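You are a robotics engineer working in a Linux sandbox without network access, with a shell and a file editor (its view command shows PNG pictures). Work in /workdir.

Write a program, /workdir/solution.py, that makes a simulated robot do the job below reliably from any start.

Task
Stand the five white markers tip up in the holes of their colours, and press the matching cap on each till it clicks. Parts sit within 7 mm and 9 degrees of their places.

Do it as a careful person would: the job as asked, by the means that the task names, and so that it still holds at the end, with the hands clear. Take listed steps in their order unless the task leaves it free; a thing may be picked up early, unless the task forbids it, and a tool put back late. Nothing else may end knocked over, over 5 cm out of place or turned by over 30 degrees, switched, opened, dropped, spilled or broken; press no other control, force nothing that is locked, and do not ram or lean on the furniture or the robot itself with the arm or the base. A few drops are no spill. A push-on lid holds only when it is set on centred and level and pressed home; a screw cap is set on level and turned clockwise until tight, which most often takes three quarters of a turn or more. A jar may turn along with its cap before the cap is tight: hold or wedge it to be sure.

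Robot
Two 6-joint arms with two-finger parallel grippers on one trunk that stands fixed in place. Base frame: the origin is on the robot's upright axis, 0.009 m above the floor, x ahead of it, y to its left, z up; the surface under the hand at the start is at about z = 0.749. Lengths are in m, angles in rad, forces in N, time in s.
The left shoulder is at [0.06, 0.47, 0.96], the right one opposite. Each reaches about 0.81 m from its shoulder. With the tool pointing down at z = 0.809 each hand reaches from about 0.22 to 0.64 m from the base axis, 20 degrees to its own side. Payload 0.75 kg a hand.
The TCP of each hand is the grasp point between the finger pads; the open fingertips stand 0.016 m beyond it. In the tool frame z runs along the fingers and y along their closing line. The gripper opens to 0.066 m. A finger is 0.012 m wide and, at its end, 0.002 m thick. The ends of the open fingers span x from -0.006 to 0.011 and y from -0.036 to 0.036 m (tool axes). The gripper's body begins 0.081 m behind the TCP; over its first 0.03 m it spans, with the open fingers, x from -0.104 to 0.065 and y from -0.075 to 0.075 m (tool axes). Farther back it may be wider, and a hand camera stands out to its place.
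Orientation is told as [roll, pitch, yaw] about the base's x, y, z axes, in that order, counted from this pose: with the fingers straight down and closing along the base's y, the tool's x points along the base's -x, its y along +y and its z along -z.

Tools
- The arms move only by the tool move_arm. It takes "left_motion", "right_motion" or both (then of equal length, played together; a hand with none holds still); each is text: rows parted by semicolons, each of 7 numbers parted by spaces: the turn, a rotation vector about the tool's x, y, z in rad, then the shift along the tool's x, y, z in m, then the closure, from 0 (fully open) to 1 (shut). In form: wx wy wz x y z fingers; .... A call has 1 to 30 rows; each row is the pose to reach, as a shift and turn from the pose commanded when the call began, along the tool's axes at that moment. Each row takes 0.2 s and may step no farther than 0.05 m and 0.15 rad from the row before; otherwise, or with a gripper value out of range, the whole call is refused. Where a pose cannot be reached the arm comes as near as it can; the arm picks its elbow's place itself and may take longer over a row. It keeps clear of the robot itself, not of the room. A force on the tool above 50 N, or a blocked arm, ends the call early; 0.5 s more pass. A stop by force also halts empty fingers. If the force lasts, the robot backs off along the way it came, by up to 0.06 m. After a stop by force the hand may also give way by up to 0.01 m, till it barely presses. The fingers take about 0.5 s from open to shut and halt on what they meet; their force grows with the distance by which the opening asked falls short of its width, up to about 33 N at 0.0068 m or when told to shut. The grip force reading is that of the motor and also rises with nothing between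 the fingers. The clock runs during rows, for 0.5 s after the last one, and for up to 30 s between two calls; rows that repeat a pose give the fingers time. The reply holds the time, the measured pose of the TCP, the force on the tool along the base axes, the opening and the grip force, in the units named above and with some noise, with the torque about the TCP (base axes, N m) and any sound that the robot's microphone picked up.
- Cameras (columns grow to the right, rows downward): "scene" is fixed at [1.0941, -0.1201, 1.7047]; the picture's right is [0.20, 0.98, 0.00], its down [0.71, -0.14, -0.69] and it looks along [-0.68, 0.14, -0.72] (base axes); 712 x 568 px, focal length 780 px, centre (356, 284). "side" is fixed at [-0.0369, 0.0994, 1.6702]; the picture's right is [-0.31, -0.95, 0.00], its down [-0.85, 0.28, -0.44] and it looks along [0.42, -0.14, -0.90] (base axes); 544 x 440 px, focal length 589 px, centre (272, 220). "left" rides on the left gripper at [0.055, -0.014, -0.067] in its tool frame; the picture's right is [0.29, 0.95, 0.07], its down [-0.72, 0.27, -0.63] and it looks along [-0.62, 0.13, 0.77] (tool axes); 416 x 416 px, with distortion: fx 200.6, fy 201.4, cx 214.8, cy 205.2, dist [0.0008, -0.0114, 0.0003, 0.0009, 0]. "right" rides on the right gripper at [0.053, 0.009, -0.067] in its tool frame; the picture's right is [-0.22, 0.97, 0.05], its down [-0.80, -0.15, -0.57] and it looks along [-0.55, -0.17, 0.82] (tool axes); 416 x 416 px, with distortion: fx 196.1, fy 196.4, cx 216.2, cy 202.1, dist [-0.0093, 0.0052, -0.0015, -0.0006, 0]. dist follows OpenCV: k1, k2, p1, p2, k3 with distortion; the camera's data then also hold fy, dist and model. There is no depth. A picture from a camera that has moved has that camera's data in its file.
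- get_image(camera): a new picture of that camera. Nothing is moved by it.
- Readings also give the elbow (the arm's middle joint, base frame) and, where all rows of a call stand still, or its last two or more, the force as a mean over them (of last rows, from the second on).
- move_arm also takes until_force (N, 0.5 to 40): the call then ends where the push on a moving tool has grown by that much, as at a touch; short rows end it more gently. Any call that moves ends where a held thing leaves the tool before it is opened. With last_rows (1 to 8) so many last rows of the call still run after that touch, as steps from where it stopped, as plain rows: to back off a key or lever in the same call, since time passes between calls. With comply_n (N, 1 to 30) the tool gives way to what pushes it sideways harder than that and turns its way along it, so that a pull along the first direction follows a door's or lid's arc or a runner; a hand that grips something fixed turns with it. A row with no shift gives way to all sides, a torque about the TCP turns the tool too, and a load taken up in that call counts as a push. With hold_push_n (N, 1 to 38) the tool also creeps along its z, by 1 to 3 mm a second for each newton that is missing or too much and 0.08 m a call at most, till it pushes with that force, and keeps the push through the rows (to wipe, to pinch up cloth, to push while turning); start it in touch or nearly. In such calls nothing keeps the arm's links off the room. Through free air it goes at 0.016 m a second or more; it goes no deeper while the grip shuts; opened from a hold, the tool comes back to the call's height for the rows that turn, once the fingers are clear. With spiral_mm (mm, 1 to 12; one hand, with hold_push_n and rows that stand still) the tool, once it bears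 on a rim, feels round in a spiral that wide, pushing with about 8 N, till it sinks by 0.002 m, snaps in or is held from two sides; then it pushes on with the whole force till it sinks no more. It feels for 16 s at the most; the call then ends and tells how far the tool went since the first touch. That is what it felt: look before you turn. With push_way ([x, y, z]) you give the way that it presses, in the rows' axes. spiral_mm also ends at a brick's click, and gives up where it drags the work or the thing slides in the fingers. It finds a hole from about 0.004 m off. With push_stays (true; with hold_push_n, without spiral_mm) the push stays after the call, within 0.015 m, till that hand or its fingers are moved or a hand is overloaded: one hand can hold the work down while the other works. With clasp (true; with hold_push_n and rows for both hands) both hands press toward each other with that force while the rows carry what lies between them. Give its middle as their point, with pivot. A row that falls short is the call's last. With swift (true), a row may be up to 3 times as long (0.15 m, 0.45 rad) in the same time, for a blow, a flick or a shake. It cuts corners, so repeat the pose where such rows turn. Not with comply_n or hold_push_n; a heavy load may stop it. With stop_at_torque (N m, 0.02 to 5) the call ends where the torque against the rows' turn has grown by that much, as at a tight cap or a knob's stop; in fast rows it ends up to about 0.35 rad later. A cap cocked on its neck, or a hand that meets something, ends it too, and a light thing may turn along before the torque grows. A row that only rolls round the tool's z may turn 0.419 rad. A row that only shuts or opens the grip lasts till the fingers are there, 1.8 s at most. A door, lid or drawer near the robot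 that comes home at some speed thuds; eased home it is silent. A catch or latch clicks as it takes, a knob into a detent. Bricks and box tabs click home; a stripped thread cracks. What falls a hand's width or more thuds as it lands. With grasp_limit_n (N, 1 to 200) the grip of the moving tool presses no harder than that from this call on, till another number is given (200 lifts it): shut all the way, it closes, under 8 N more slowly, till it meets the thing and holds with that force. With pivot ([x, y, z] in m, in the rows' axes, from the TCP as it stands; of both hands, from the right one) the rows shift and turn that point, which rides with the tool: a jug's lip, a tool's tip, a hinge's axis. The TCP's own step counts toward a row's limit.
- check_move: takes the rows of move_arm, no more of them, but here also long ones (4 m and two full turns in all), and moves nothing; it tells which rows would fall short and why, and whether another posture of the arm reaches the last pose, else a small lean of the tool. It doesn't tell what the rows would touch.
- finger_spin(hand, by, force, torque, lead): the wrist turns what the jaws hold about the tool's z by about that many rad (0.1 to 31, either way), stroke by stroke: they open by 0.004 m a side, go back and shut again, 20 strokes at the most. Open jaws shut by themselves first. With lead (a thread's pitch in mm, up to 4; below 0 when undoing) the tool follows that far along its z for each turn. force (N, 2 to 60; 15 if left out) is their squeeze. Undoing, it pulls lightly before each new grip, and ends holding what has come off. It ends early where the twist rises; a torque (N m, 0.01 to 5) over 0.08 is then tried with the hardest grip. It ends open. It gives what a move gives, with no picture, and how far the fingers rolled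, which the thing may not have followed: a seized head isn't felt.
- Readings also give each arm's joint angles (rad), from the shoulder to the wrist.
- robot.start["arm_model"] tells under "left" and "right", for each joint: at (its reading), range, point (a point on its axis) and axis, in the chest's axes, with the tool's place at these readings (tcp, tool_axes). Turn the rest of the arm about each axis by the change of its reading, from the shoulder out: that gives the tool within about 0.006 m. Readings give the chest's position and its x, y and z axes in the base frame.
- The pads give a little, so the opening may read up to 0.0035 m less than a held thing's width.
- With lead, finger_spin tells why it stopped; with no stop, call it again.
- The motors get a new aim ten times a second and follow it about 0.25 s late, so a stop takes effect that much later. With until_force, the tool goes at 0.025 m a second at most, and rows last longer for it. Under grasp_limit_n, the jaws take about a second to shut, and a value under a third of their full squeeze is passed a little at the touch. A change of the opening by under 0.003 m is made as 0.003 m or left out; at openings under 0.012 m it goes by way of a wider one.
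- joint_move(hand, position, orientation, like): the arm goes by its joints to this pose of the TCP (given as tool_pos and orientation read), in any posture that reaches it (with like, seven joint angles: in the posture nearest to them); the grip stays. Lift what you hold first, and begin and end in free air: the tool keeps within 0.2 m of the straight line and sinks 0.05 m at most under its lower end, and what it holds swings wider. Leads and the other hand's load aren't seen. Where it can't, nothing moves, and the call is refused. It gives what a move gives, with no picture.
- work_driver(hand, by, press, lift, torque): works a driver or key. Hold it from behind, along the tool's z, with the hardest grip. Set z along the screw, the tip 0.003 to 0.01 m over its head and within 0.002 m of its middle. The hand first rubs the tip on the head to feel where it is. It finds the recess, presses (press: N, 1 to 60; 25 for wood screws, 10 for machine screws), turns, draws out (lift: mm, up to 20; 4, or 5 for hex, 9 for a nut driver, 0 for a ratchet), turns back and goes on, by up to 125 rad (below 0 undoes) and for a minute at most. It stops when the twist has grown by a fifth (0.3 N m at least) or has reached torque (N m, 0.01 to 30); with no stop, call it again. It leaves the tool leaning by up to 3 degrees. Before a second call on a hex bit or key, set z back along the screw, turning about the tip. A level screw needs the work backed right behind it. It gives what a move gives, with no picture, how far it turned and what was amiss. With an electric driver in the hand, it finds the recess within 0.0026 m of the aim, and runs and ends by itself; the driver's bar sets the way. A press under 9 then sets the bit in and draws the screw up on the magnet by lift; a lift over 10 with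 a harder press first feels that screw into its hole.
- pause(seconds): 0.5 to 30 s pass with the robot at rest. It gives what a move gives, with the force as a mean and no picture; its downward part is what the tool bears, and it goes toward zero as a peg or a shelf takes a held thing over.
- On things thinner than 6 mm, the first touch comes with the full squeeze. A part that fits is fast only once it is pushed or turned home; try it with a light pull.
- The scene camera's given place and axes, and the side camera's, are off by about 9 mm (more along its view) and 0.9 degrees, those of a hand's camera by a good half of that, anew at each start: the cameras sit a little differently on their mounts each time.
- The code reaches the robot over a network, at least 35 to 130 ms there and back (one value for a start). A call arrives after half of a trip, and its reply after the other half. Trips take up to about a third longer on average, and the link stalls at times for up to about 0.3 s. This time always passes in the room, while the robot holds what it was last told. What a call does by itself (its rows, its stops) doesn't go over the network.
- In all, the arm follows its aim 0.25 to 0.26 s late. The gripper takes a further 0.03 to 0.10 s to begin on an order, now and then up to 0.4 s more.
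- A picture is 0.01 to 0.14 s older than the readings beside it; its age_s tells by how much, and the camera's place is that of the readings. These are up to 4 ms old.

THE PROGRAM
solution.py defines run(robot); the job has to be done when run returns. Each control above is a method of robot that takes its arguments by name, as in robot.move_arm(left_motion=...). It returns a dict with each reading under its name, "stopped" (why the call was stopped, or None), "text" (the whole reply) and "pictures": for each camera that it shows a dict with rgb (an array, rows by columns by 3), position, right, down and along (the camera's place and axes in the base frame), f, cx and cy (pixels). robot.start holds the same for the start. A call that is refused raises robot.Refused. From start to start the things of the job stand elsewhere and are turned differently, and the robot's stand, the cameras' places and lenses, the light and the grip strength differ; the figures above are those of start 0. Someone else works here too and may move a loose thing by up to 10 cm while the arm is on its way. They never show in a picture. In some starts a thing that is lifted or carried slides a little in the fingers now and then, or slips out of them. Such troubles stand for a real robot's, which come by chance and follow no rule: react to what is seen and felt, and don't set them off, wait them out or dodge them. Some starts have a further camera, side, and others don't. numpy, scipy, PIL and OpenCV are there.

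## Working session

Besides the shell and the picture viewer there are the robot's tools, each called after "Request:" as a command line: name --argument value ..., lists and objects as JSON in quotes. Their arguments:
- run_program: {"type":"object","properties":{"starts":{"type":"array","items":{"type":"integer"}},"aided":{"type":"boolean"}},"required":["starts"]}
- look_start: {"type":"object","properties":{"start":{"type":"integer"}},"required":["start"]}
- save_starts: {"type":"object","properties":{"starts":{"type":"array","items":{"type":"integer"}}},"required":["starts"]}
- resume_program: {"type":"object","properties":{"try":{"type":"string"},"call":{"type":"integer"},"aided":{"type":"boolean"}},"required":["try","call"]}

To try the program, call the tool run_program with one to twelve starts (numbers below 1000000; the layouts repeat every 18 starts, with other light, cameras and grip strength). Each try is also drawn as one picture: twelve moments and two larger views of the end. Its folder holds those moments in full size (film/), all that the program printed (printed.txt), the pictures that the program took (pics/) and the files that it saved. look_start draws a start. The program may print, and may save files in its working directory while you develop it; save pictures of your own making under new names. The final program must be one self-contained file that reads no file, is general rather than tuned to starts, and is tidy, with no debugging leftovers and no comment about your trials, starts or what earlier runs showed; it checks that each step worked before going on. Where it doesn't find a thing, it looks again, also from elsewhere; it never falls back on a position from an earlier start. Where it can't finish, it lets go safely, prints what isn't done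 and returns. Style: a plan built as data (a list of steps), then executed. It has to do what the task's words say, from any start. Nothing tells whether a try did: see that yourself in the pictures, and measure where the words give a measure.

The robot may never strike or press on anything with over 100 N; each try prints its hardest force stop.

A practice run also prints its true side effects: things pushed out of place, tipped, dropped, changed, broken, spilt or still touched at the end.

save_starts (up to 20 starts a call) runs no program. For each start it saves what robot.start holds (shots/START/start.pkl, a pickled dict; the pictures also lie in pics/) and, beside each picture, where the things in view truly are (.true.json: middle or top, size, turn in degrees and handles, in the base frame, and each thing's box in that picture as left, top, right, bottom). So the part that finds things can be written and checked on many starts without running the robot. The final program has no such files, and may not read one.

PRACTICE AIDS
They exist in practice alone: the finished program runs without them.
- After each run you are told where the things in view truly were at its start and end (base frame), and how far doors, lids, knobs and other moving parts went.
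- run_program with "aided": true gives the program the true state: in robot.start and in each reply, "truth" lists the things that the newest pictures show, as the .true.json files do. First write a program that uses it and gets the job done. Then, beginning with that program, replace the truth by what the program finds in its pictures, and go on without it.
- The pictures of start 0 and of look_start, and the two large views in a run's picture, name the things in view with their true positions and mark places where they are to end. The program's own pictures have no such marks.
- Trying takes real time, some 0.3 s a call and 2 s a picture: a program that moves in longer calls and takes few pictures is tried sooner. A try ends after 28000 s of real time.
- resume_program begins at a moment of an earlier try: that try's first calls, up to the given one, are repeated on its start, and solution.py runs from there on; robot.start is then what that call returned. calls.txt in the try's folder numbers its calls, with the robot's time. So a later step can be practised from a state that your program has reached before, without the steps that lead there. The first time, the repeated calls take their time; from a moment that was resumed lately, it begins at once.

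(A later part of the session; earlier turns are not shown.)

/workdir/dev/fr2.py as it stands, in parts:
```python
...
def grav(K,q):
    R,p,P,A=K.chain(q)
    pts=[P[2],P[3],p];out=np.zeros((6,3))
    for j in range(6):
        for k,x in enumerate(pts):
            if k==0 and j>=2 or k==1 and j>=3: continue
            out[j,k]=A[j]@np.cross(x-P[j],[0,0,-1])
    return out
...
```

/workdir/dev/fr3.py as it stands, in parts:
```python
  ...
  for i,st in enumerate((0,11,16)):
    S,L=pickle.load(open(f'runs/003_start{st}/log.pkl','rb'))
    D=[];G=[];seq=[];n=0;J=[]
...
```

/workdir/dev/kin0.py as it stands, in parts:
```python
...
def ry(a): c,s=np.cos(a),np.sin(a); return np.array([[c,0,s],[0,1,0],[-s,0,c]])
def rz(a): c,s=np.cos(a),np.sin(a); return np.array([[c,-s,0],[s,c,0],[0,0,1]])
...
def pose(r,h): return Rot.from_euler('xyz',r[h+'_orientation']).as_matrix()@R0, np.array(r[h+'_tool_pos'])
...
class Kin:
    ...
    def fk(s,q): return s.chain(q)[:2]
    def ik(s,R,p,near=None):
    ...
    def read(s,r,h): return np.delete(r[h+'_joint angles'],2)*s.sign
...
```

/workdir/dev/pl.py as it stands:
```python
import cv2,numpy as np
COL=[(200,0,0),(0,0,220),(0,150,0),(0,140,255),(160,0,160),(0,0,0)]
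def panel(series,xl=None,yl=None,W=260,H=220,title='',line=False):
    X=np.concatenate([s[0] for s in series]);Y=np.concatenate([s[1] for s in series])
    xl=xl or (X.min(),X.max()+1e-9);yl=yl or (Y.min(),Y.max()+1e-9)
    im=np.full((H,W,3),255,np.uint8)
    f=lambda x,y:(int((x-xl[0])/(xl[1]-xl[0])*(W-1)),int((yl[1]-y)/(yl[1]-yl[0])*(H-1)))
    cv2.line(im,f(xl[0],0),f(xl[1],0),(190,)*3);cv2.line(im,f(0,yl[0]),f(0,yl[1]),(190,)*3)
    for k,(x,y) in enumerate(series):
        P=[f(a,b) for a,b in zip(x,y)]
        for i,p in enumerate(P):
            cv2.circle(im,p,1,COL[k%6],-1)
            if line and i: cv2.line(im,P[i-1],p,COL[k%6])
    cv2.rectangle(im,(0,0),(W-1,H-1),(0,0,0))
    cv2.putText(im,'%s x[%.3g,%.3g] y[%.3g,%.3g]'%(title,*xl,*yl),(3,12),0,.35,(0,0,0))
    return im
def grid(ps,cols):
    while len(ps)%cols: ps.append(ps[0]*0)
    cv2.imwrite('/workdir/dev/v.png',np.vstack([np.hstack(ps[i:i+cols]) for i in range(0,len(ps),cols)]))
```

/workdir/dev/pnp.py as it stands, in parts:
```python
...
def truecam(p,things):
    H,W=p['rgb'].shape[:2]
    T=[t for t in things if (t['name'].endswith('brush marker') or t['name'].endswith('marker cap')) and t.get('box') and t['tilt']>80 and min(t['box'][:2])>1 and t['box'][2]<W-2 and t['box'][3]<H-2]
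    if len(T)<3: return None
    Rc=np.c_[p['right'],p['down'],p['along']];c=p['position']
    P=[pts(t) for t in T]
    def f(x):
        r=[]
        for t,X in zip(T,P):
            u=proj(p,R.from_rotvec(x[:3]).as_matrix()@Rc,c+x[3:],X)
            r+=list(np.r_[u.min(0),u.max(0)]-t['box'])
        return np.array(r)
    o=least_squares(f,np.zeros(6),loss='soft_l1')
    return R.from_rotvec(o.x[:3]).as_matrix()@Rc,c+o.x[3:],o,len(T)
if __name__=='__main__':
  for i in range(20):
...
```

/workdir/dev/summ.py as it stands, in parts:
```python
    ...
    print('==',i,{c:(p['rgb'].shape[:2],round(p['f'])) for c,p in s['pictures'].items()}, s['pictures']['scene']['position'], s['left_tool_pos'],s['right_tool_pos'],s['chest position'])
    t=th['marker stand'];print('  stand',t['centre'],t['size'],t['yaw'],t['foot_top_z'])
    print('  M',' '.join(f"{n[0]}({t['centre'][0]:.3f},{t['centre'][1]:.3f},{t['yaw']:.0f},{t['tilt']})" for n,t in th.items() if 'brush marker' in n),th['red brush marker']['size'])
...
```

Request:
save_starts --starts '[40,41,42,43,44,45,46,47,48,49,50,51,52,53,54,55,56,57,58,59]'

```text
shots/40: start.pkl, pics/000_scene.true.json, pics/000_right.true.json, pics/000_left.true.json, pics/000_side.true.json
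shots/41: start.pkl, pics/000_scene.true.json, pics/000_right.true.json, pics/000_left.true.json, pics/000_side.true.json
shots/42: start.pkl, pics/000_scene.true.json, pics/000_right.true.json, pics/000_left.true.json, pics/000_side.true.json
shots/43: start.pkl, pics/000_scene.true.json, pics/000_right.true.json, pics/000_left.true.json, pics/000_side.true.json
shots/44: start.pkl, pics/000_scene.true.json, pics/000_right.true.json, pics/000_left.true.json, pics/000_side.true.json
shots/45: start.pkl, pics/000_scene.true.json, pics/000_right.true.json, pics/000_left.true.json, pics/000_side.true.json
shots/46: start.pkl, pics/000_scene.true.json, pics/000_right.true.json, pics/000_left.true.json, pics/000_side.true.json
shots/47: start.pkl, pics/000_scene.true.json, pics/000_right.true.json, pics/000_left.true.json, pics/000_side.true.json
shots/48: start.pkl, pics/000_scene.true.json, pics/000_right.true.json, pics/000_left.true.json, pics/000_side.true.json
shots/49: start.pkl, pics/000_scene.true.json, pics/000_right.true.json, pics/000_left.true.json, pics/000_side.true.json
shots/50: start.pkl, pics/000_scene.true.json, pics/000_right.true.json, pics/000_left.true.json, pics/000_side.true.json
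shots/51: start.pkl, pics/000_scene.true.json, pics/000_right.true.json, pics/000_left.true.json, pics/000_side.true.json
shots/52: start.pkl, pics/000_scene.true.json, pics/000_right.true.json, pics/000_left.true.json, pics/000_side.true.json
shots/53: start.pkl, pics/000_scene.true.json, pics/000_right.true.json, pics/000_left.true.json, pics/000_side.true.json
shots/54: start.pkl, pics/000_scene.true.json, pics/000_right.true.json, pics/000_left.true.json, pics/000_side.true.json
shots/55: start.pkl, pics/000_scene.true.json, pics/000_right.true.json, pics/000_left.true.json, pics/000_side.true.json
shots/56: start.pkl, pics/000_scene.true.json, pics/000_right.true.json, pics/000_left.true.json, pics/000_side.true.json
shots/57: start.pkl, pics/000_scene.true.json, pics/000_right.true.json, pics/000_left.true.json, pics/000_side.true.json
shots/58: start.pkl, pics/000_scene.true.json, pics/000_right.true.json, pics/000_left.true.json, pics/000_side.true.json
shots/59: start.pkl, pics/000_scene.true.json, pics/000_right.true.json, pics/000_left.true.json, pics/000_side.true.json
```

```bash
cd /workdir; cat > dev/col.py <<'E'
import sys; sys.path.insert(0,'dev')
import pickle,json,numpy as np,cv2
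from pl import *
np.set_printoptions(precision=2,suppress=True,linewidth=200)
names=['blue','red','green','orange','purple','wood'];D={n:[] for n in names};W=[];models=set();ds=[]
for i in range(60):
    s=pickle.load(open(f'shots/{i}/start.pkl','rb'))
    if 'side' not in s['pictures']: print('no side',i)
    for c,p in s['pictures'].items():
        models.add((c,p.get('model'),p['rgb'].shape))
        if 'dist' in p: ds.append(np.r_[p['dist'],p['f']])
        T=json.load(open(f'shots/{i}/pics/000_{c}.true.json'))['things'];im=cv2.GaussianBlur(p['rgb'].astype(np.float32),(0,0),.7)
        bg=[]
        for t in T:
            if t['name'].endswith('marker cap') or t['name'].endswith('brush marker'):
                b=t['box'];bg.append(im[max(0,b[1]-15):b[3]+15,max(0,b[0]-15):b[2]+15].reshape(-1,3))
        if not bg: continue
        bg=np.concatenate(bg);bg=bg[bg.sum(1)>np.median(bg.sum(1))];w=np.median(bg,0);W.append(w)
        im=im/w
        for t in T:
            n=t['name'].split()[0]
            if t['name'].endswith('marker cap') or t['name']=='marker stand' and c=='side':
                b=t['box'];x=im[max(0,b[1]):b[3]+1,max(0,b[0]):b[2]+1].reshape(-1,3)
                if len(x)<100: continue
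                h=cv2.cvtColor(x[None],cv2.COLOR_RGB2HSV)[0]
                if n=='marker': n='wood';m=(h[:,1]>.15)&(h[:,2]>.5)
                else:
                    m=(h[:,1]*h[:,2]>max(.15,.6*(h[:,1]*h[:,2]).max()))
                if m.sum()<.25*len(x): continue
                v=np.median(x[m],0);h=cv2.cvtColor(v[None,None],cv2.COLOR_RGB2HSV)[0,0];h[0]=(h[0]+30)%360-30
                D[n].append(np.r_[h,v])
print(models,np.min(ds,0),np.max(ds,0));W=np.array(W);print('white',np.percentile(np.c_[W,W[:,0]/W[:,1],W[:,2]/W[:,1]],[0,5,50,95,100],axis=0))
for n in names: D[n]=np.array(D[n]);print(n,len(D[n]),*np.percentile(D[n],[.5,50,99.5],axis=0))
grid([panel([(D[n][:,0],D[n][:,k]) for n in names],(-30,330),(0,1.3),700,400) for k in (1,2)],2)
E
python3 dev/col.py
```

```text
Traceback (most recent call last):
  File "/workdir/dev/col.py", line 16, in <module>
    b=t['box'];bg.append(im[max(0,b[1]-15):b[3]+15,max(0,b[0]-15):b[2]+15].reshape(-1,3))
      ~^^^^^^^
KeyError: 'box'
```

View /workdir/dev/v.png

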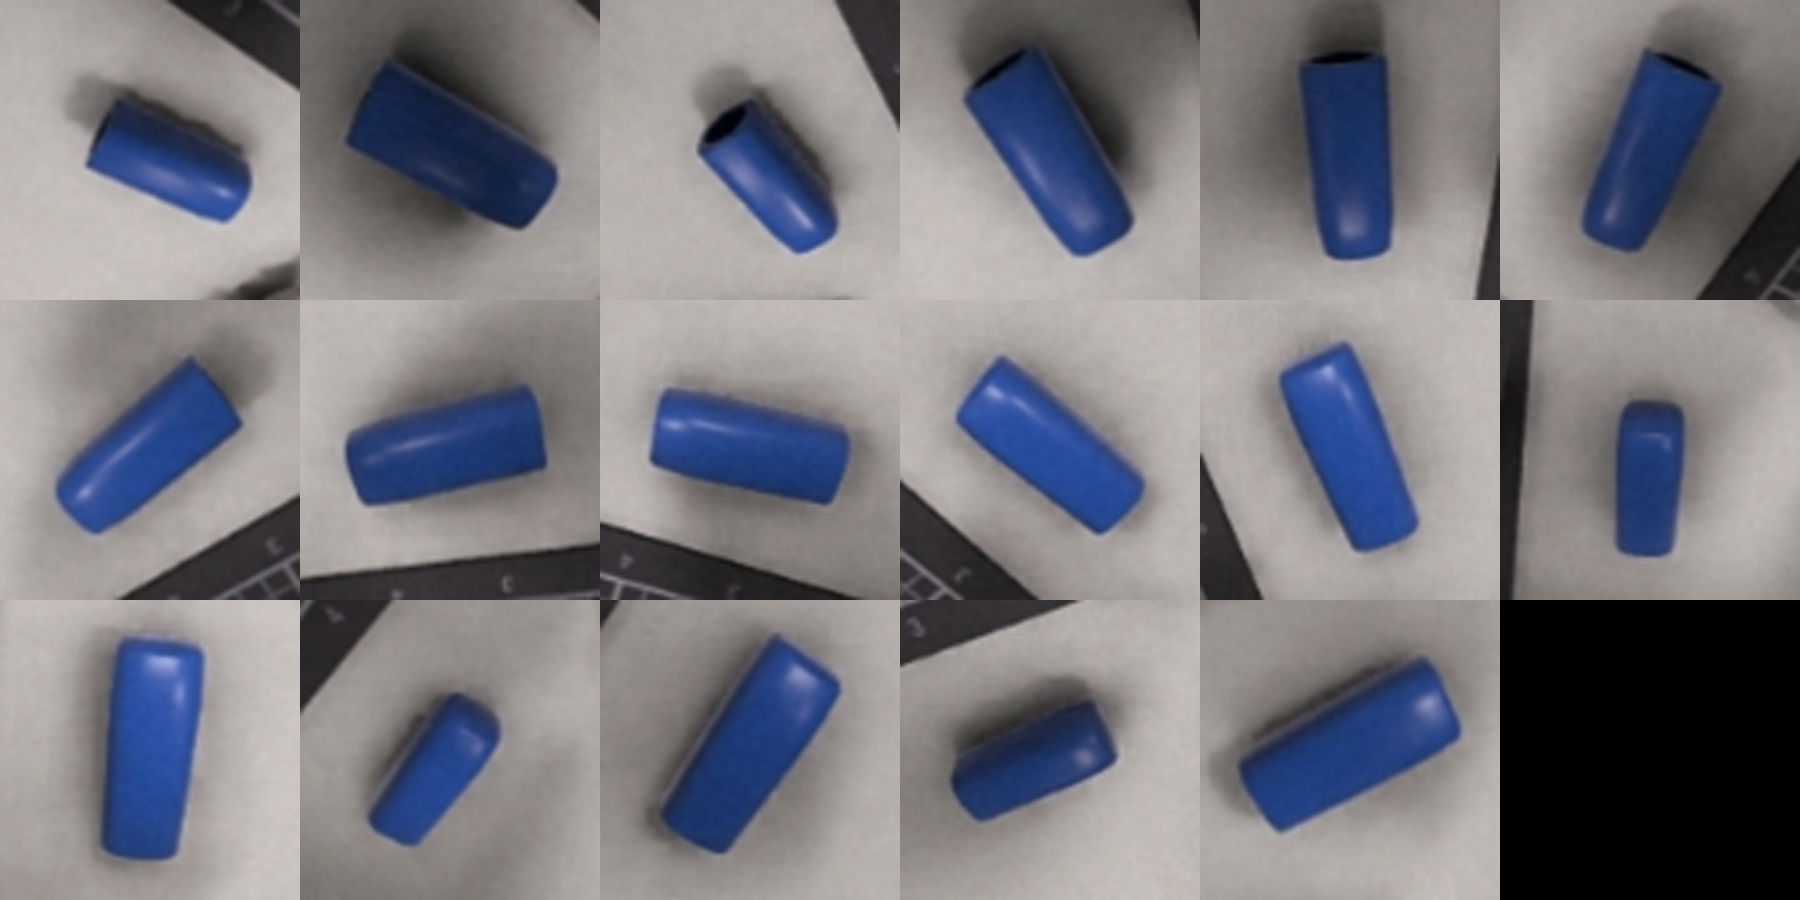

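```bash
cd /workdir; rm dev/v.png; sed -i "s/\['things'\];im=/['things'];T=[t for t in T if 'box' in t];im=/" dev/col.py; python3 dev/col.py
```

```text
{('left', 'radial', (416, 416, 3)), ('scene', None, (568, 712, 3)), ('side', None, (440, 544, 3)), ('right', 'radial', (416, 416, 3))} [ -0.03  -0.03  -0.    -0.     0.   162.2 ] [  0.05   0.03   0.     0.     0.   226.8 ]
white [[128.7  110.21 118.89   1.     0.85]
 [163.48 145.25 141.56   1.03   0.89]
 [202.8  181.56 175.69   1.12   0.98]
 [252.67 223.2  227.72   1.23   1.09]
 [254.84 254.25 254.34   1.32   1.2 ]]
blue 180 [211.6    0.49   0.63   0.19   0.34   0.63] [219.16   0.65   0.85   0.29   0.49   0.85] [224.17   0.76   1.13   0.51   0.7    1.13]
red 187 [-10.41   0.51   0.59   0.59   0.18   0.15] [-0.11  0.66  0.85  0.85  0.31  0.31] [9.41 0.83 1.08 1.08 0.44 0.49]
green 190 [100.32   0.36   0.51   0.28   0.51   0.22] [112.63   0.5    0.69   0.39   0.69   0.35] [123.25   0.64   0.89   0.58   0.89   0.55]
orange 178 [20.18  0.54  0.77  0.77  0.46  0.06] [26.47  0.71  0.97  0.97  0.6   0.28] [34.01  0.93  1.35  1.35  0.82  0.49]
purple 197 [258.27   0.37   0.47   0.35   0.21   0.47] [269.88   0.5    0.73   0.54   0.35   0.73] [279.37   0.61   0.95   0.75   0.55   0.95]
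wood 59 [20.64  0.19  0.78  0.78  0.7   0.58] [35.4   0.26  0.97  0.97  0.85  0.71] [55.33  0.33  1.16  1.16  1.07  0.86]
```

View /workdir/dev/v.png

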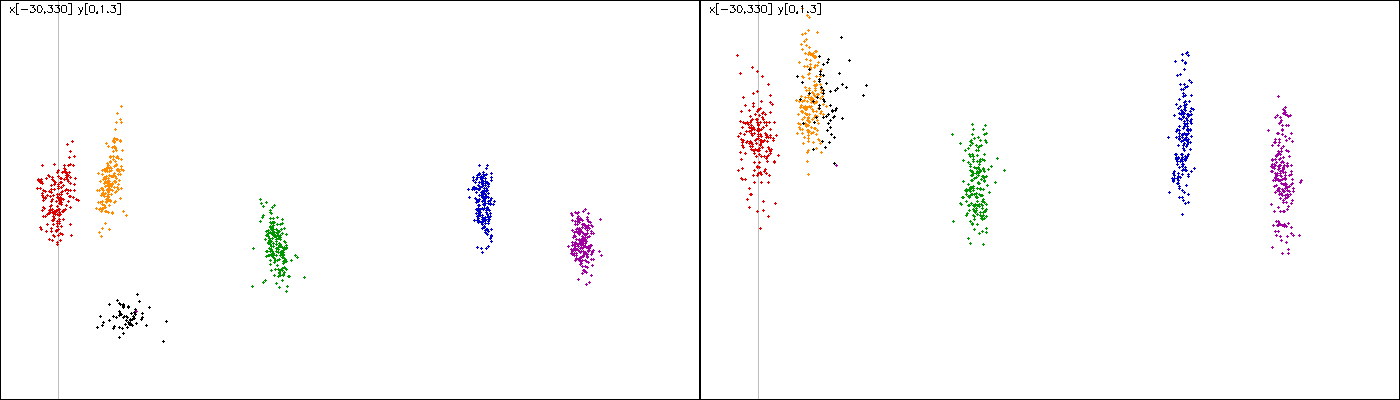

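```bash
cd /workdir
cat > dev/vis0.py <<'E'
import numpy as np, cv2
from scipy.spatial.transform import Rotation as Rot
COLOURS=('red','orange','green','blue','purple')
HUE={'red':0,'orange':27,'green':112,'blue':218,'purple':272}
BOUNDS={'red':(-25,14,.42),'orange':(14,48,.52),'green':(80,160,.28),'blue':(190,240,.33),'purple':(246,310,.28)}
N=32
def ring(z,r,n=2.,x=0.):
    a=np.arange(N)*2*np.pi/N;c,s=np.cos(a),np.sin(a);k=r/(np.abs(c)**n+np.abs(s)**n)**(1/n)
    return np.c_[x+k*c,k*s,np.full(N,z)]
class Pic:
    def __init__(s,p,table=.757):
        s.K=np.array([[p['f'],0,p['cx']],[0,p.get('fy',p['f']),p['cy']],[0,0,1.]]);s.d=np.array(p.get('dist',np.zeros(5)),float)
        s.K[:2,2]-=.5
        U,_,V=np.linalg.svd(np.c_[p['right'],p['down'],p['along']]);s.R=U@V;s.c=np.array(p['position']);s.raw=p['rgb']
        im=cv2.GaussianBlur(p['rgb'].astype(np.float32),(0,0),.6);s.H,s.W=im.shape[:2]
        g=np.mgrid[2:s.W:5,2:s.H:5].reshape(2,-1).T;v=s.rays(g)@s.R.T;X=s.c+v*((table-s.c[2])/np.minimum(v[:,2],-1e-6))[:,None]
        m=(X[:,0]>.27)&(X[:,0]<.52)&(abs(X[:,1])<.5);x=im[g[m,1],g[m,0]]
        x=x[x.min(1)>=np.percentile(x.min(1),90)*.75];s.white=np.median(x,0)
        s.im=im/s.white;h=cv2.cvtColor(s.im,cv2.COLOR_RGB2HSV);hue=(h[...,0]+40)%360-40
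        s.lab=np.full(hue.shape,-1,np.int8)
        for i,c in enumerate(COLOURS):
            a,b,t=BOUNDS[c];s.lab[(hue>=a)&(hue<b)&(h[...,1]>t)&(h[...,1]*h[...,2]>t*.3)]=i
    def rays(s,uv):
        x=cv2.undistortPoints(np.asarray(uv,float).reshape(-1,1,2),s.K,s.d)[:,0];return np.c_[x,np.ones(len(x))]
    def px(s,Y):
        z=np.maximum(Y[...,2],1e-3);x,y=Y[...,0]/z,Y[...,1]/z;r=np.minimum(x*x+y*y,3.5);k1,k2,p1,p2,k3=s.d;k=1+r*(k1+r*(k2+r*k3))
        return np.stack([s.K[0,0]*(x*k+2*p1*x*y+p2*(r+2*x*x))+s.K[0,2],s.K[1,1]*(y*k+p1*(r+2*y*y)+2*p2*x*y)+s.K[1,2]],-1)
def chroma(c):
    a=np.radians(HUE[c]);return np.cos(a-np.array([0,2,4])*np.pi/3)*2/3
def outline(pic,Y,kind,step=2.5):
    """Y: vertices in camera frame. returns i,j,t,normal"""
    if Y[:,2].min()<.015: return None
    u=pic.px(Y)
    if (u.min(0)>[pic.W,pic.H]).any() or (u.max(0)<0).any() or np.abs(u).max()>1500: return None
    i=cv2.convexHull(u.astype(np.float32),returnPoints=False)[:,0];j=np.roll(i,-1);mid=u.mean(0)
    side=np.full(len(i),-1. if kind=='bore' else 1.);ref=(u[i]+u[j])/2-mid
    last=len(Y)//N-1
    for k,other,how in ((0,1,kind[0]),(last,last-1,kind[1])) if isinstance(kind,tuple) else ():
        if how=='free': continue
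        V=Y[k*N:k*N+N];c=V.mean(0);inward=Y[other*N:other*N+N].mean(0)-c
        if inward@c<0: continue
        keep=(i//N!=k)|(j//N!=k);i,j,side,ref=i[keep],j[keep],side[keep],ref[keep]
        if how=='joint':
            Vn=np.roll(V,-1,0);M=(V+Vn)/2;nr=np.cross(Vn-V,inward);nr*=np.sign(((M-c)*nr).sum(1))[:,None]
            a=np.flatnonzero((nr*M).sum(1)<-.3*np.linalg.norm(nr,axis=1)*np.linalg.norm(M,axis=1))
            i=np.r_[i,k*N+a];j=np.r_[j,k*N+(a+1)%N];side=np.r_[side,np.ones(len(a))];ref=np.r_[ref,pic.px(M[a])-pic.px(M[a]+inward*.05)]
    if not len(i): return None
    e=u[j]-u[i];ln=np.linalg.norm(e,axis=1)+1e-9;n=np.c_[e[:,1],-e[:,0]]/ln[:,None];n*=(np.sign((n*ref).sum(1))*side)[:,None]
    cum=np.cumsum(ln);at=np.arange(step/2,cum[-1],step);k=np.searchsorted(cum,at)
    if not len(k): return None
    return i[k],j[k],1-(cum[k]-at)/ln[k],n[k]
def edges(pic,u,n,colour,reach):
    t=np.arange(-reach-2.5,reach+2.51,.5);P=(u[:,None]+t[None,:,None]*n[:,None]).astype(np.float32)
    S=cv2.remap(pic.im,P[...,0],P[...,1],cv2.INTER_LINEAR,borderMode=cv2.BORDER_REPLICATE);F=S@chroma(colour)
    lab=cv2.remap(pic.lab,P[...,0],P[...,1],cv2.INTER_NEAREST,borderValue=-2)
    own=lab==COLOURS.index(colour)
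    G=F[:,:-2]-F[:,2:];g=G[:,4:-4];tt=t[5:-5]
    ok=(own[:,2:-8]|own[:,:-10])&~own[:,10:]&(lab[:,10:]!=-2)&(S[:,10:].max(2)>.25)&(g>=G[:,3:-5])&(g>=G[:,5:-3])
    sc=np.where(ok,g,0)/(1+(tt/reach)**2);k=sc.argmax(1);r=np.arange(len(u))
    w=G[r[:,None],k[:,None]+np.arange(9)];w=np.maximum(w-.3*w[:,4:5],0)
    return tt[k]+(w@(np.arange(9)-4.)*.5)/(w.sum(1)+1e-9),sc[r,k]>.015
E
cat > dev/calib.py <<'E'
import sys; sys.path.insert(0,'dev')
from kin0 import *
from vis0 import *
import pnp
from scipy.optimize import least_squares
np.set_printoptions(precision=2,suppress=True,linewidth=200)
P0=dict(n=3.2,b0=6.2,b1=7.2,b2=7.4,zb=19,z1=82,z2=97.5,rb=7.4,rb2=6.9,z3=115.5,rn=2.4,rn2=1.7,cn=3.2,c0=7.4,c1=7.4,c2=7.0,c3=6.2,c4=5.2,cl=34.5,pitch=38,ro=15.5,ri=9.5,H=46.5)
def shapes(p):
    n=p['n'];cn=p['cn']
    return dict(marker=[(np.vstack([ring(0,p['b0'],n),ring(1.5,p['b1'],n),ring(p['zb'],p['b2'],n)]),('free','joint'),None),
      (np.vstack([ring(p['z1'],p['rb'],n),ring(p['z2']-1,p['rb'],n),ring(p['z2'],p['rb2'],n)]),('joint','step'),None),
      (np.vstack([ring(p['z3'],p['rn']),ring(121.5,p['rn2']),ring(126.5,.3)]),('step','free'),None)],
     cap=[(np.vstack([ring(0,p['c0'],cn),ring(20,p['c1'],cn),ring(28,p['c2'],cn),ring(p['cl']-1.2,p['c3'],cn),ring(p['cl'],p['c4'],cn)]),('free','free'),None)],
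     stand=[(ring(p['H'],p[r],2,(k-2)*p['pitch']),kind,c) for k,c in enumerate(COLOURS) for r,kind in (('ro','disc'),('ri','bore'))])
def objpose(o,x,tab,s):
    a=o['yaw']+x[2];c=o['c']+[x[0],x[1],0]
    if o['kind']=='stand': return rz(a)*s*1e-3,np.array([c[0],c[1],tab])
    R=rz(a)@ry(np.pi/2);c[2]=tab+.0074*s
    return R*s*1e-3,c-R[:,2]*s*(.06325 if o['kind']=='marker' else .01725)
if __name__=='__main__':
    st=int(sys.argv[1]);S,L=pickle.load(open(f'runs/003_start{st}/log.pkl','rb'));O=[]
    for t in S['truth']:
        n=t['name']
        if n=='marker stand': O.append(dict(kind='stand',c=np.array(t['centre']),yaw=np.radians(t['yaw']),col=None));s=t['size'][0]/.205;tab=t['foot_top_z'][0]
        elif n.endswith('brush marker'): O.append(dict(kind='marker',c=np.array(t['centre']),yaw=np.radians(t['yaw']+90),col=n.split()[0]))
        elif n.endswith('marker cap') and t['tilt']>88: O.append(dict(kind='cap',c=np.array(t['centre']),yaw=np.radians(t['yaw']),col=n.split()[0]))
    V=[]
    for e in L:
        if not e.get('pic'): continue
        p=e['pic']['pictures'][e['h']];T=e['pic']['truth']
        for t in T:
            if 'boxes' in t: t['box']=t['boxes'].get(e['h'])
            elif isinstance(t.get('box'),dict): t['box']=t['box'].get(e['h'])
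        r=pnp.truecam(p,T)
        if r is None or r[3]<4: continue
        V.append(dict(e=e,pic=Pic(p,tab),R=r[0],c=r[1]))
    print(len(V),'views');
    for h in('left','right'): w=np.array([v['pic'].white for v in V if v['e']['h']==h]);print(h,w.mean(0),w.std(0),(w/w[:,1:2]).std(0))
    keys=list(P0);x=np.r_[[P0[k] for k in keys],np.zeros(3*len(O))];nk=len(keys)
    def world(x):
        sh=shapes(dict(zip(keys,x)));out=[]
        for k,o in enumerate(O):
            R,t=objpose(o,x[nk+3*k:nk+3*k+3],tab,s)
            out+=[(Vx@R.T+t,kind,c or o['col']) for Vx,kind,c in sh[o['kind']]]
        return out
    for reach in (5,4,3,3,2,2,2):
        Wd=world(x);X=np.vstack([w[0] for w in Wd]);off=np.r_[0,np.cumsum([len(w[0]) for w in Wd])]
        eps=np.r_[np.full(nk,1e-3),np.full(3*len(O),1e-6)];dX=np.array([np.vstack([w[0] for w in world(x+np.eye(len(x))[k]*eps[k])]) for k in range(len(x))])
        A=np.diag(1e-6/eps**2*.3);b=np.zeros(len(x));sv=[];al=[]
        for v in V:
            pic=v['pic'];I=[]
            for k,(Vx,kind,c) in enumerate(Wd):
                Y=(Vx-v['c'])@v['R'];o=outline(pic,Y,kind)
                if o is None: continue
                i,j,t,n=o;u=pic.px(Y[i]*(1-t[:,None])+Y[j]*t[:,None]);d,ok=edges(pic,u,n,c,reach)
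                if ok.mean()>.5: I.append(np.c_[i+off[k],j+off[k],t,n,u+n*d[:,None]][ok])
            v['n']=0
            if len(I)<4: continue
            I=np.vstack(I);i,j=I[:,0].astype(int),I[:,1].astype(int);t=I[:,2:3]
            f=lambda X,R,c:((pic.px((X[...,i,:]*(1-t)+X[...,j,:]*t-c)@R)-I[:,5:])*I[:,3:5]).sum(-1)
            r=f(X,v['R'],v['c']);w=1/np.sqrt(1+(r/(.15*reach))**2)
            Jg=((f(dX,v['R'],v['c'])-r)/eps[:,None]).T*w[:,None]
            Jc=np.array([(f(X,Rot.from_rotvec(d[:3]).as_matrix()@v['R'],v['c']+d[3:])-r)/1e-6 for d in np.eye(6)*1e-6]).T*w[:,None]
            Ci=np.linalg.inv(Jc.T@Jc+np.eye(6)*10);B=Jg.T@Jc;A+=Jg.T@Jg-B@Ci@B.T;b+=Jg.T@(r*w)-B@Ci@Jc.T@(r*w);sv.append((v,Ci,B,Jc.T@(r*w)));al.append(r);v['n']=len(r);v['cov']=Ci;v['I']=I;v['mad']=np.median(abs(r))
        dx=-np.linalg.solve(A,b)*(reach<5);x+=dx
        for v,Ci,B,g in sv:
            d=-Ci@(g+B.T@dx);v['R']=Rot.from_rotvec(d[:3]).as_matrix()@v['R'];v['c']=v['c']+d[3:]
        al=np.concatenate(al);print(reach,len(al),np.median(abs(al)))
    print({k:round(float(a),2) for k,a in zip(keys,x)});print((x[nk:].reshape(-1,3)*[1e3,1e3,57.3]).T)
    pickle.dump([dict(h=v['e']['h'],r={k:a for k,a in v['e']['r'].items() if k!='truth'},qc=v['e']['qc'],R=v['R'],c=v['c'],Rg=v['pic'].R,cg=v['pic'].c,cov=v['cov'],n=v['n'],mad=v['mad']) for v in V if v['n']],open(f'dev/cal{st}.pkl','wb'))
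E
python3 - <<'E'
import pickle
S,L=pickle.load(open('/workdir/runs/003_start0/log.pkl','rb'));print(L[1]['pic']['truth'][:2])
E
time python3 dev/calib.py 0; python3 dev/calib.py 11; python3 dev/calib.py 16
```

```text
[{'name': 'marker stand', 'centre': [0.422, 0.051, 0.773], 'size': [0.208, 0.059, 0.047], 'yaw': -91.0, 'tilt': 0, 'foot_top_z': [0.749, 0.796]}, {'name': 'red brush marker', 'centre': [0.396, 0.196, 0.757], 'size': [0.015, 0.015, 0.128], 'yaw': 95.0, 'tilt': 90, 'foot_top_z': [0.749, 0.764]}]
0 views
0 views
0 views/workdir/dev/calib.py:38: RuntimeWarning: Mean of empty slice.
  for h in('left','right'): w=np.array([v['pic'].white for v in V if v['e']['h']==h]);print(h,w.mean(0),w.std(0),(w/w[:,1:2]).std(0))
numpy/_core/_methods.py:144: RuntimeWarning: invalid value encountered in scalar divide
  ret = ret.dtype.type(ret / rcount)
numpy/_core/_methods.py:222: RuntimeWarning: Degrees of freedom <= 0 for slice
  ret = _var(a, axis=axis, dtype=dtype, out=out, ddof=ddof,
numpy/_core/_methods.py:180: RuntimeWarning: invalid value encountered in divide
  arrmean = um.true_divide(arrmean, div, out=arrmean,
numpy/_core/_methods.py:214: RuntimeWarning: invalid value encountered in scalar divide
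  ret = ret.dtype.type(ret / rcount)
Traceback (most recent call last):
  File "/workdir/dev/calib.py", line 38, in <module>
    for h in('left','right'): w=np.array([v['pic'].white for v in V if v['e']['h']==h]);print(h,w.mean(0),w.std(0),(w/w[:,1:2]).std(0))
                                                                                                                      ~^^^^^^^
IndexError: too many indices for array: array is 1-dimensional, but 2 were indexed

real	0m0.523s
user	0m0.585s
sys	0m0.081s
/workdir/dev/calib.py:38: RuntimeWarning: Mean of empty slice.
  for h in('left','right'): w=np.array([v['pic'].white for v in V if v['e']['h']==h]);print(h,w.mean(0),w.std(0),(w/w[:,1:2]).std(0))
numpy/_core/_methods.py:144: RuntimeWarning: invalid value encountered in scalar divide
  ret = ret.dtype.type(ret / rcount)
numpy/_core/_methods.py:222: RuntimeWarning: Degrees of freedom <= 0 for slice
  ret = _var(a, axis=axis, dtype=dtype, out=out, ddof=ddof,
numpy/_core/_methods.py:180: RuntimeWarning: invalid value encountered in divide
  arrmean = um.true_divide(arrmean, div, out=arrmean,
numpy/_core/_methods.py:214: RuntimeWarning: invalid value encountered in scalar divide
  ret = ret.dtype.type(ret / rcount)
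Traceback (most recent call last):
  File "/workdir/dev/calib.py", line 38, in <module>
    for h in('left','right'): w=np.array([v['pic'].white for v in V if v['e']['h']==h]);print(h,w.mean(0),w.std(0),(w/w[:,1:2]).std(0))
                                                                                                                      ~^^^^^^^
IndexError: too many indices for array: array is 1-dimensional, but 2 were indexed
/workdir/dev/calib.py:38: RuntimeWarning: Mean of empty slice.
  for h in('left','right'): w=np.array([v['pic'].white for v in V if v['e']['h']==h]);print(h,w.mean(0),w.std(0),(w/w[:,1:2]).std(0))
numpy/_core/_methods.py:144: RuntimeWarning: invalid value encountered in scalar divide
  ret = ret.dtype.type(ret / rcount)
numpy/_core/_methods.py:222: RuntimeWarning: Degrees of freedom <= 0 for slice
  ret = _var(a, axis=axis, dtype=dtype, out=out, ddof=ddof,
numpy/_core/_methods.py:180: RuntimeWarning: invalid value encountered in divide
  arrmean = um.true_divide(arrmean, div, out=arrmean,
numpy/_core/_methods.py:214: RuntimeWarning: invalid value encountered in scalar divide
  ret = ret.dtype.type(ret / rcount)
Traceback (most recent call last):
  File "/workdir/dev/calib.py", line 38, in <module>
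    for h in('left','right'): w=np.array([v['pic'].white for v in V if v['e']['h']==h]);print(h,w.mean(0),w.std(0),(w/w[:,1:2]).std(0))
                                                                                                                      ~^^^^^^^
IndexError: too many indices for array: array is 1-dimensional, but 2 were indexed
```

```bash
cd /workdir; python3 - <<'E'
s=open('dev/calib.py').read()
a=s.index("        for t in T:\n");b=s.index("    print(len(V),'views')")
s=s[:a]+'''        pic=Pic(p,tab);B=[];Bc=[]
        for k in range(5):
            n,l,stt,cen=cv2.connectedComponentsWithStats((pic.lab==k).astype(np.uint8))
            for m in range(1,n):
                if 20<stt[m,4]<4000: B.append(cen[m]);Bc.append(k)
        if len(B)<5: continue
        B=pic.rays(np.array(B))@pic.R.T;B/=np.linalg.norm(B,axis=1)[:,None];sh=shapes(P0);X=[];Xc=[]
        for o in O:
            R,t=objpose(o,np.zeros(3),tab,s)
            for Vx,kind,c in sh[o['kind']]:
                if kind not in('bore',('step','free')): X.append((Vx.max(0)+Vx.min(0))/2@R.T+t);Xc.append(COLOURS.index(c or o['col']))
        X=np.array(X);same=np.array(Xc)[:,None]==np.array(Bc)
        def dist(x):
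            D=X-pic.c-x[3:];D/=np.linalg.norm(D,axis=1)[:,None];E=D[:,None]-Rot.from_rotvec(x[:3]).apply(B);d=np.where(same,np.linalg.norm(E,axis=2),9);return d,E,D
        d,_,D=dist(np.zeros(6));H=[np.r_[np.cross(B[j],D[i])+D[i]*a,0,0,0] for i,j in zip(*np.nonzero(d<.2)) for a in(-.1,-.05,0,.05,.1)]
        x=max(H,key=lambda x:np.exp(-(dist(x)[0].min(1)/.03)**2).sum())
        for th in(.05,.04,.025):
            d=dist(x)[0];i=np.flatnonzero(d.min(1)<th);j=d.argmin(1)[i]
            x=least_squares(lambda x:np.r_[dist(x)[1][i,j].ravel()/.006,x[3:]/.015,x[:3]/.1],x,loss='soft_l1').x
        if len(i)<7: continue
        V.append(dict(e=e,pic=pic,R=Rot.from_rotvec(x[:3]).as_matrix()@pic.R,c=pic.c+x[3:]))
'''+s[b:]
open('dev/calib.py','w').write(s)
E
time python3 dev/calib.py 0 2>&1 | tail -20
```

```text
143 views
left [191.32 168.95 165.2 ] [9.22 8.1  9.11] [0.01 0.   0.02]
right [161.01 141.86 138.4 ] [6.39 5.64 5.7 ] [0.01 0.   0.01]
5 54920 0.6291379300979004
4 54585 0.46712395145225294
3 52879 0.152435081751682
3 52818 0.14011817449560768
2 52292 0.13724354066082428
2 52303 0.13339580750535684
2 52164 0.13222082363227905
{'n': 3.58, 'b0': 5.57, 'b1': 6.43, 'b2': 6.78, 'zb': 18.73, 'z1': 80.9, 'z2': 95.98, 'rb': 6.72, 'rb2': 5.61, 'z3': 114.88, 'rn': 2.15, 'rn2': 1.83, 'cn': 2.96, 'c0': 6.69, 'c1': 6.78, 'c2': 6.68, 'c3': 5.98, 'c4': 4.45, 'cl': 33.82, 'pitch': 38.65, 'ro': 15.34, 'ri': 9.2, 'H': 45.85}
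[[ 0.58 -0.8  -0.74  0.25 -0.18 -0.44  0.71  0.48 -0.82  0.44  0.51]
 [ 0.12  0.48 -0.18  0.67 -0.02 -0.49 -0.87  0.36 -0.04 -0.16  0.12]
 [-0.34  0.38 -0.22 -0.19  0.18  0.19 -0.04  0.01  0.35 -0.12 -0.18]]
real	0m11.996s
user	0m11.941s
sys	0m0.573s
```

```bash
cd /workdir; python3 - <<'E'
s=open('dev/calib.py').read()
s=s.replace("H=46.5)","H=46.5,e0=0.,e1=0.,e2=0.)")
s=s.replace("u+n*d[:,None]][ok])","u+n*d[:,None],np.full(len(i),{'disc':1,'bore':2}.get(kind,0))][ok])")
s=s.replace("-I[:,5:])*I[:,3:5]).sum(-1)","-I[:,5:7])*I[:,3:5]).sum(-1)-x[nk-3+I[:,7].astype(int)]")
s=s.replace("            Jc=np.array","            for k in range(3): Jg[:,nk-3+k]=-w*(I[:,7]==k)\n            Jc=np.array")
s=s.replace("    V=[]\n","    V=[]\n    if st==0: L+=[dict(pic=r,h='right',r={},qc=None) for r in pickle.load(open('runs/002_start0/log.pkl','rb'))]*4\n")
s=s.replace("for v in V if v['n']]","for v in V if v['n'] and v['e']['r']]")
open('dev/calib.py','w').write(s)
E
for s in 0 11 16; do python3 dev/calib.py $s 2>&1 | grep -v '^[345] ' | grep -v '^ *\[' ; done
cat > dev/kerr.py <<'E'
exec(open('dev/fr2.py').read().split('for i,st')[0])
from scipy.optimize import least_squares
ps=[]
for st in (0,11,16):
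  A=pickle.load(open(f'dev/cal{st}.pkl','rb'))
  for h in ('left','right'):
    K=Kin(h);V=[v for v in A if v['h']==h and v['n']>150 and v['mad']<.3]
    for v in V:
        R,p=pose(v['r'],h);v['q']=K.ik(R,p,K.read(v['r'],h));v['Rm']=R.T@v['Rg'];v['cm']=R.T@(v['cg']-p);v['g']=grav(K,v['q'])@[.7,.8,.3]
    print(st,h,len(V),'mount std',np.std([v['cm'] for v in V],0)*1e3)
    def res(x,mode):
        out=[]
        for v in V:
            q=v['q'];dq=x[:6].copy()
            if mode>=1: dq+=x[12:18]*v['g']
            if mode>=2: dq+=x[18:24]*q
            if mode>=3: dq+=x[27:33]*np.sin(q)+x[33:39]*np.cos(q)
            R,p=K.fk(q+dq)
            if mode>=2: p=p+x[24:27]
            Rc=R@Rot.from_rotvec(x[6:9]).as_matrix()@v['Rm'];c=p+R@(v['cm']+x[9:12])
            out.append(np.r_[Rot.from_matrix(Rc@v['R'].T).as_rotvec()*57.3,(c-v['c'])*1e3])
        return np.array(out)
    print('   raw',res(np.zeros(39),0).std(0))
    for mode in range(4):
        o=least_squares(lambda x:np.r_[(res(x,mode)/[.2,.2,.2,1,1,1]).ravel(),x/.05],np.zeros(39),loss='soft_l1');x=o.x
        print('  ',mode,np.median(abs(res(x,mode)),0)*1.48,'off',x[:6]*57.3,'cam',x[6:9]*57.3,x[9:12]*1e3)
        if mode in(1,2): print('        g',x[12:18]*1e3,'lin',x[18:24]*1e3,x[24:27]*1e3)
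E
python3 dev/kerr.py
```

```text
171 views
left [191.32 168.95 165.2 ] [9.22 8.1  9.11] [0.01 0.   0.02]
right [161.21 141.92 138.55] [6.27 5.51 5.51] [0.01 0.   0.01]
2 63633 0.1317984771713181
2 63631 0.12784411604387447
2 63490 0.12701426884633668
{'n': 4.02, 'b0': 5.86, 'b1': 6.72, 'b2': 6.91, 'zb': 19.28, 'z1': 80.44, 'z2': 96.1, 'rb': 6.9, 'rb2': 5.89, 'z3': 114.23, 'rn': 2.4, 'rn2': 1.8, 'cn': 3.09, 'c0': 7.0, 'c1': 7.09, 'c2': 6.97, 'c3': 6.25, 'c4': 4.94, 'cl': 34.19, 'pitch': 38.43, 'ro': 15.22, 'ri': 9.85, 'H': 45.84, 'e0': 0.31, 'e1': -0.07, 'e2': -0.75}
144 views
left [197.8  190.21 191.55] [13.79 13.46 13.55] [0. 0. 0.]
right [188.51 180.83 185.77] [12.45 12.24 12.6 ] [0. 0. 0.]
2 49396 0.1400190464896766
2 49334 0.13719525935164617
2 49424 0.1359182673073336
{'n': 3.73, 'b0': 5.65, 'b1': 6.84, 'b2': 7.02, 'zb': 19.3, 'z1': 80.41, 'z2': 96.14, 'rb': 6.92, 'rb2': 6.28, 'z3': 114.35, 'rn': 2.52, 'rn2': 2.11, 'cn': 3.29, 'c0': 7.1, 'c1': 7.18, 'c2': 7.04, 'c3': 6.15, 'c4': 4.7, 'cl': 34.28, 'pitch': 38.5, 'ro': 14.99, 'ri': 10.19, 'H': 45.75, 'e0': 0.49, 'e1': -0.23, 'e2': -1.2}
144 views
left [178.28 160.51 161.01] [11.08 10.18 10.36] [0. 0. 0.]
right [208.05 167.37 172.98] [13.29 11.   12.15] [0.01 0.   0.01]
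2 55295 0.12390746044551645
2 55138 0.12087381895549482
2 55256 0.12007949923265389
{'n': 3.78, 'b0': 5.15, 'b1': 6.94, 'b2': 6.86, 'zb': 19.27, 'z1': 80.64, 'z2': 96.13, 'rb': 6.78, 'rb2': 6.13, 'z3': 114.6, 'rn': 2.45, 'rn2': 1.88, 'cn': 3.34, 'c0': 6.78, 'c1': 7.14, 'c2': 6.95, 'c3': 6.11, 'c4': 4.53, 'cl': 33.85, 'pitch': 38.5, 'ro': 15.1, 'ri': 10.07, 'H': 45.74, 'e0': 0.32, 'e1': -0.18, 'e2': -1.03}
0 left 72 mount std [0.18 0.16 0.15]
   raw [1.61 1.26 1.06 4.35 5.74 3.24]
   0 [0.39 0.36 0.23 1.25 1.27 1.69] off [-2.25  0.53 -0.22  4.75 -1.51 -1.89] cam [ 0.07 -0.29 -1.52] [ 3.12  1.3  -7.36]
   1 [0.37 0.35 0.22 1.09 1.41 1.83] off [-2.25  0.3  -0.49  4.76 -1.54 -1.87] cam [ 0.08 -0.29 -1.55] [ 3.14  1.28 -7.14]
        g [ 0.    5.01 16.56 -0.49 82.99  0.  ] lin [0. 0. 0. 0. 0. 0.] [0. 0. 0.]
   2 [0.09 0.12 0.17 1.03 0.62 1.56] off [-1.34  0.81  1.09  4.71 -1.57 -0.82] cam [ 0.4  -0.33 -1.27] [  3.35   2.37 -11.4 ]
        g [ -0.     2.51 -17.96  34.7   23.09   0.  ] lin [ -8.94 -10.45 -10.22   3.22  -3.1   -0.15] [-8.81 -7.92 -2.16]
   3 [0.1  0.09 0.14 1.09 0.69 1.48] off [-0.27  0.75  1.28  4.48 -1.85 -0.82] cam [ 0.4  -0.32 -1.28] [  3.3    2.35 -11.71]
0 right 71 mount std [0.16 0.19 0.18]
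   raw [0.92 0.6  0.53 2.3  2.89 1.89]
   0 [0.16 0.17 0.22 1.07 1.78 0.99] off [ 0.06 -0.97  1.34  1.42 -1.9   1.81] cam [-0.23  0.37  1.69] [-2.12  0.43  4.57]
   1 [0.23 0.15 0.17 0.94 2.07 0.57] off [ 0.07 -1.63  0.41  1.38 -1.91  1.8 ] cam [-0.24  0.37  1.74] [-2.07  0.5   4.86]
        g [ 0.   14.86 52.29 85.52 20.77  0.  ] lin [0. 0. 0. 0. 0. 0.] [0. 0. 0.]
   2 [0.05 0.07 0.03 0.26 0.31 0.28] off [-0.24  0.16  0.17  1.5  -1.29  1.46] cam [-0.28  0.43  1.61] [-2.35  0.54  2.71]
        g [ 0.    2.56 -7.13 14.36 -0.62  0.  ] lin [-3.08 -5.55 -3.93  1.57 -2.63 -0.11] [-6.73 -2.35 -1.19]
   3 [0.04 0.06 0.03 0.25 0.32 0.27] off [-0.13  0.06  0.21  1.46 -0.61  1.46] cam [-0.28  0.42  1.61] [-2.35  0.54  2.65]
11 left 72 mount std [0.17 0.13 0.16]
   raw [0.99 1.39 1.12 2.12 3.36 4.4 ]
   0 [0.23 0.19 0.25 2.55 3.65 1.57] off [-0.93  1.51 -1.78  4.63  2.51  0.37] cam [-0.18  0.77  0.06] [ 1.84 -0.7  -7.01]
   1 [0.2  0.23 0.26 2.89 2.84 1.16] off [-0.94  2.25 -0.28  4.62  2.55  0.35] cam [-0.14  0.77  0.06] [ 1.47 -0.65 -6.67]
        g [ -0.   -19.06 -82.68 -66.9   48.29   0.  ] lin [0. 0. 0. 0. 0. 0.] [0. 0. 0.]
   2 [0.09 0.11 0.07 0.74 0.41 0.49] off [-1.37  0.44  1.29  4.68  2.17  0.01] cam [-0.26  0.67  0.07] [ 2.73 -1.38 -5.81]
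        g [  0.    -6.59 -36.    27.17 -11.6    0.  ] lin [-3.32 -1.35 -4.14  0.71 -3.09 -0.16] [ 7.41 -4.65  0.84]
   3 [0.09 0.09 0.07 0.59 0.39 0.47] off [-1.17  0.1   0.18  4.59  1.37 -0.01] cam [-0.26  0.67  0.07] [ 2.75 -1.41 -5.86]
11 right 70 mount std [0.16 0.13 0.17]
   raw [0.51 0.61 0.84 7.52 7.26 6.16]
   0 [0.12 0.25 0.1  1.01 0.98 0.96] off [-0.59  0.47 -0.84  0.35  1.8   0.13] cam [ 0.06  0.12 -0.02] [-12.29  -4.05   4.83]
   1 [0.13 0.28 0.09 0.91 0.84 0.9 ] off [-0.59  0.77 -0.24  0.35  1.81  0.13] cam [ 0.06  0.16 -0.01] [-12.2   -4.1    4.76]
        g [  0.    -6.2  -35.34 -74.51  30.78   0.  ] lin [0. 0. 0. 0. 0. 0.] [0. 0. 0.]
   2 [0.07 0.12 0.05 0.45 0.32 0.58] off [-0.23  0.03  0.25  0.33  1.75  0.21] cam [ 0.15 -0.    0.17] [-11.45  -3.66   3.96]
        g [  0.     3.11  -2.69 -10.97  -4.93  -0.  ] lin [-1.76 -4.28 -2.79 -0.29 -2.61 -0.  ] [4.65 1.32 0.31]
   3 [0.06 0.11 0.06 0.48 0.39 0.63] off [ 0.45 -0.2   0.63  0.36  1.45  0.2 ] cam [ 0.15 -0.01  0.17] [-11.47  -3.65   4.02]
16 left 72 mount std [0.15 0.15 0.17]
   raw [1.09 0.98 0.79 1.75 1.5  2.02]
   0 [0.18 0.17 0.08 0.71 0.52 0.6 ] off [-1.24 -0.04  0.33  2.96 -0.94 -1.79] cam [-0.12 -0.18 -1.59] [ 0.62 -1.56  7.53]
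   1 [0.17 0.14 0.08 0.67 0.6  0.59] off [-1.24 -0.15 -0.15  2.97 -0.98 -1.79] cam [-0.12 -0.19 -1.59] [ 0.6  -1.6   7.68]
        g [  0.     2.27  25.97  16.9  108.99   0.  ] lin [0. 0. 0. 0. 0. 0.] [0. 0. 0.]
   2 [0.08 0.1  0.06 0.59 0.31 0.45] off [-0.8   0.55  0.24  2.91 -0.69 -1.53] cam [-0.06 -0.19 -1.36] [ 0.65 -1.24  6.65]
        g [ -0.   -20.81  24.86   2.53  16.08  -0.  ] lin [-0.9   6.22 -3.89 -0.6  -4.5   0.05] [-3.07 -2.97 -0.6 ]
   3 [0.08 0.11 0.05 0.59 0.29 0.47] off [-0.26  0.73  0.23  2.76  0.16 -1.52] cam [-0.05 -0.19 -1.38] [ 0.63 -1.29  6.79]
16 right 72 mount std [0.13 0.15 0.13]
   raw [0.66 0.71 1.07 6.6  4.92 2.36]
   0 [0.26 0.28 0.15 1.75 1.84 1.33] off [-0.56  1.16 -1.66 -0.2   3.04 -0.36] cam [-0.17  0.35 -0.34] [-0.73 -8.7  -0.2 ]
   1 [0.3  0.25 0.15 1.63 1.71 0.72] off [-0.56  1.89 -1.24 -0.19  3.04 -0.36] cam [-0.19  0.34 -0.34] [-0.92 -8.66 -0.41]
        g [  0.   -17.17 -25.87 -11.54  45.78   0.  ] lin [0. 0. 0. 0. 0. 0.] [0. 0. 0.]
   2 [0.06 0.1  0.04 0.41 0.21 0.48] off [ 0.1   0.06  0.15 -0.32  2.66 -0.1 ] cam [-0.13  0.25 -0.  ] [-0.74 -8.17  0.74]
        g [ 0.   -2.42  2.8  24.07 -5.7  -0.  ] lin [ 0.33 -0.15 -1.52 -1.38 -1.68 -0.31] [8.85 1.12 0.01]
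   3 [0.06 0.09 0.03 0.42 0.24 0.43] off [-0.05 -0.16  0.87 -0.2   1.67 -0.09] cam [-0.13  0.25  0.  ] [-0.77 -8.16  0.47]
```

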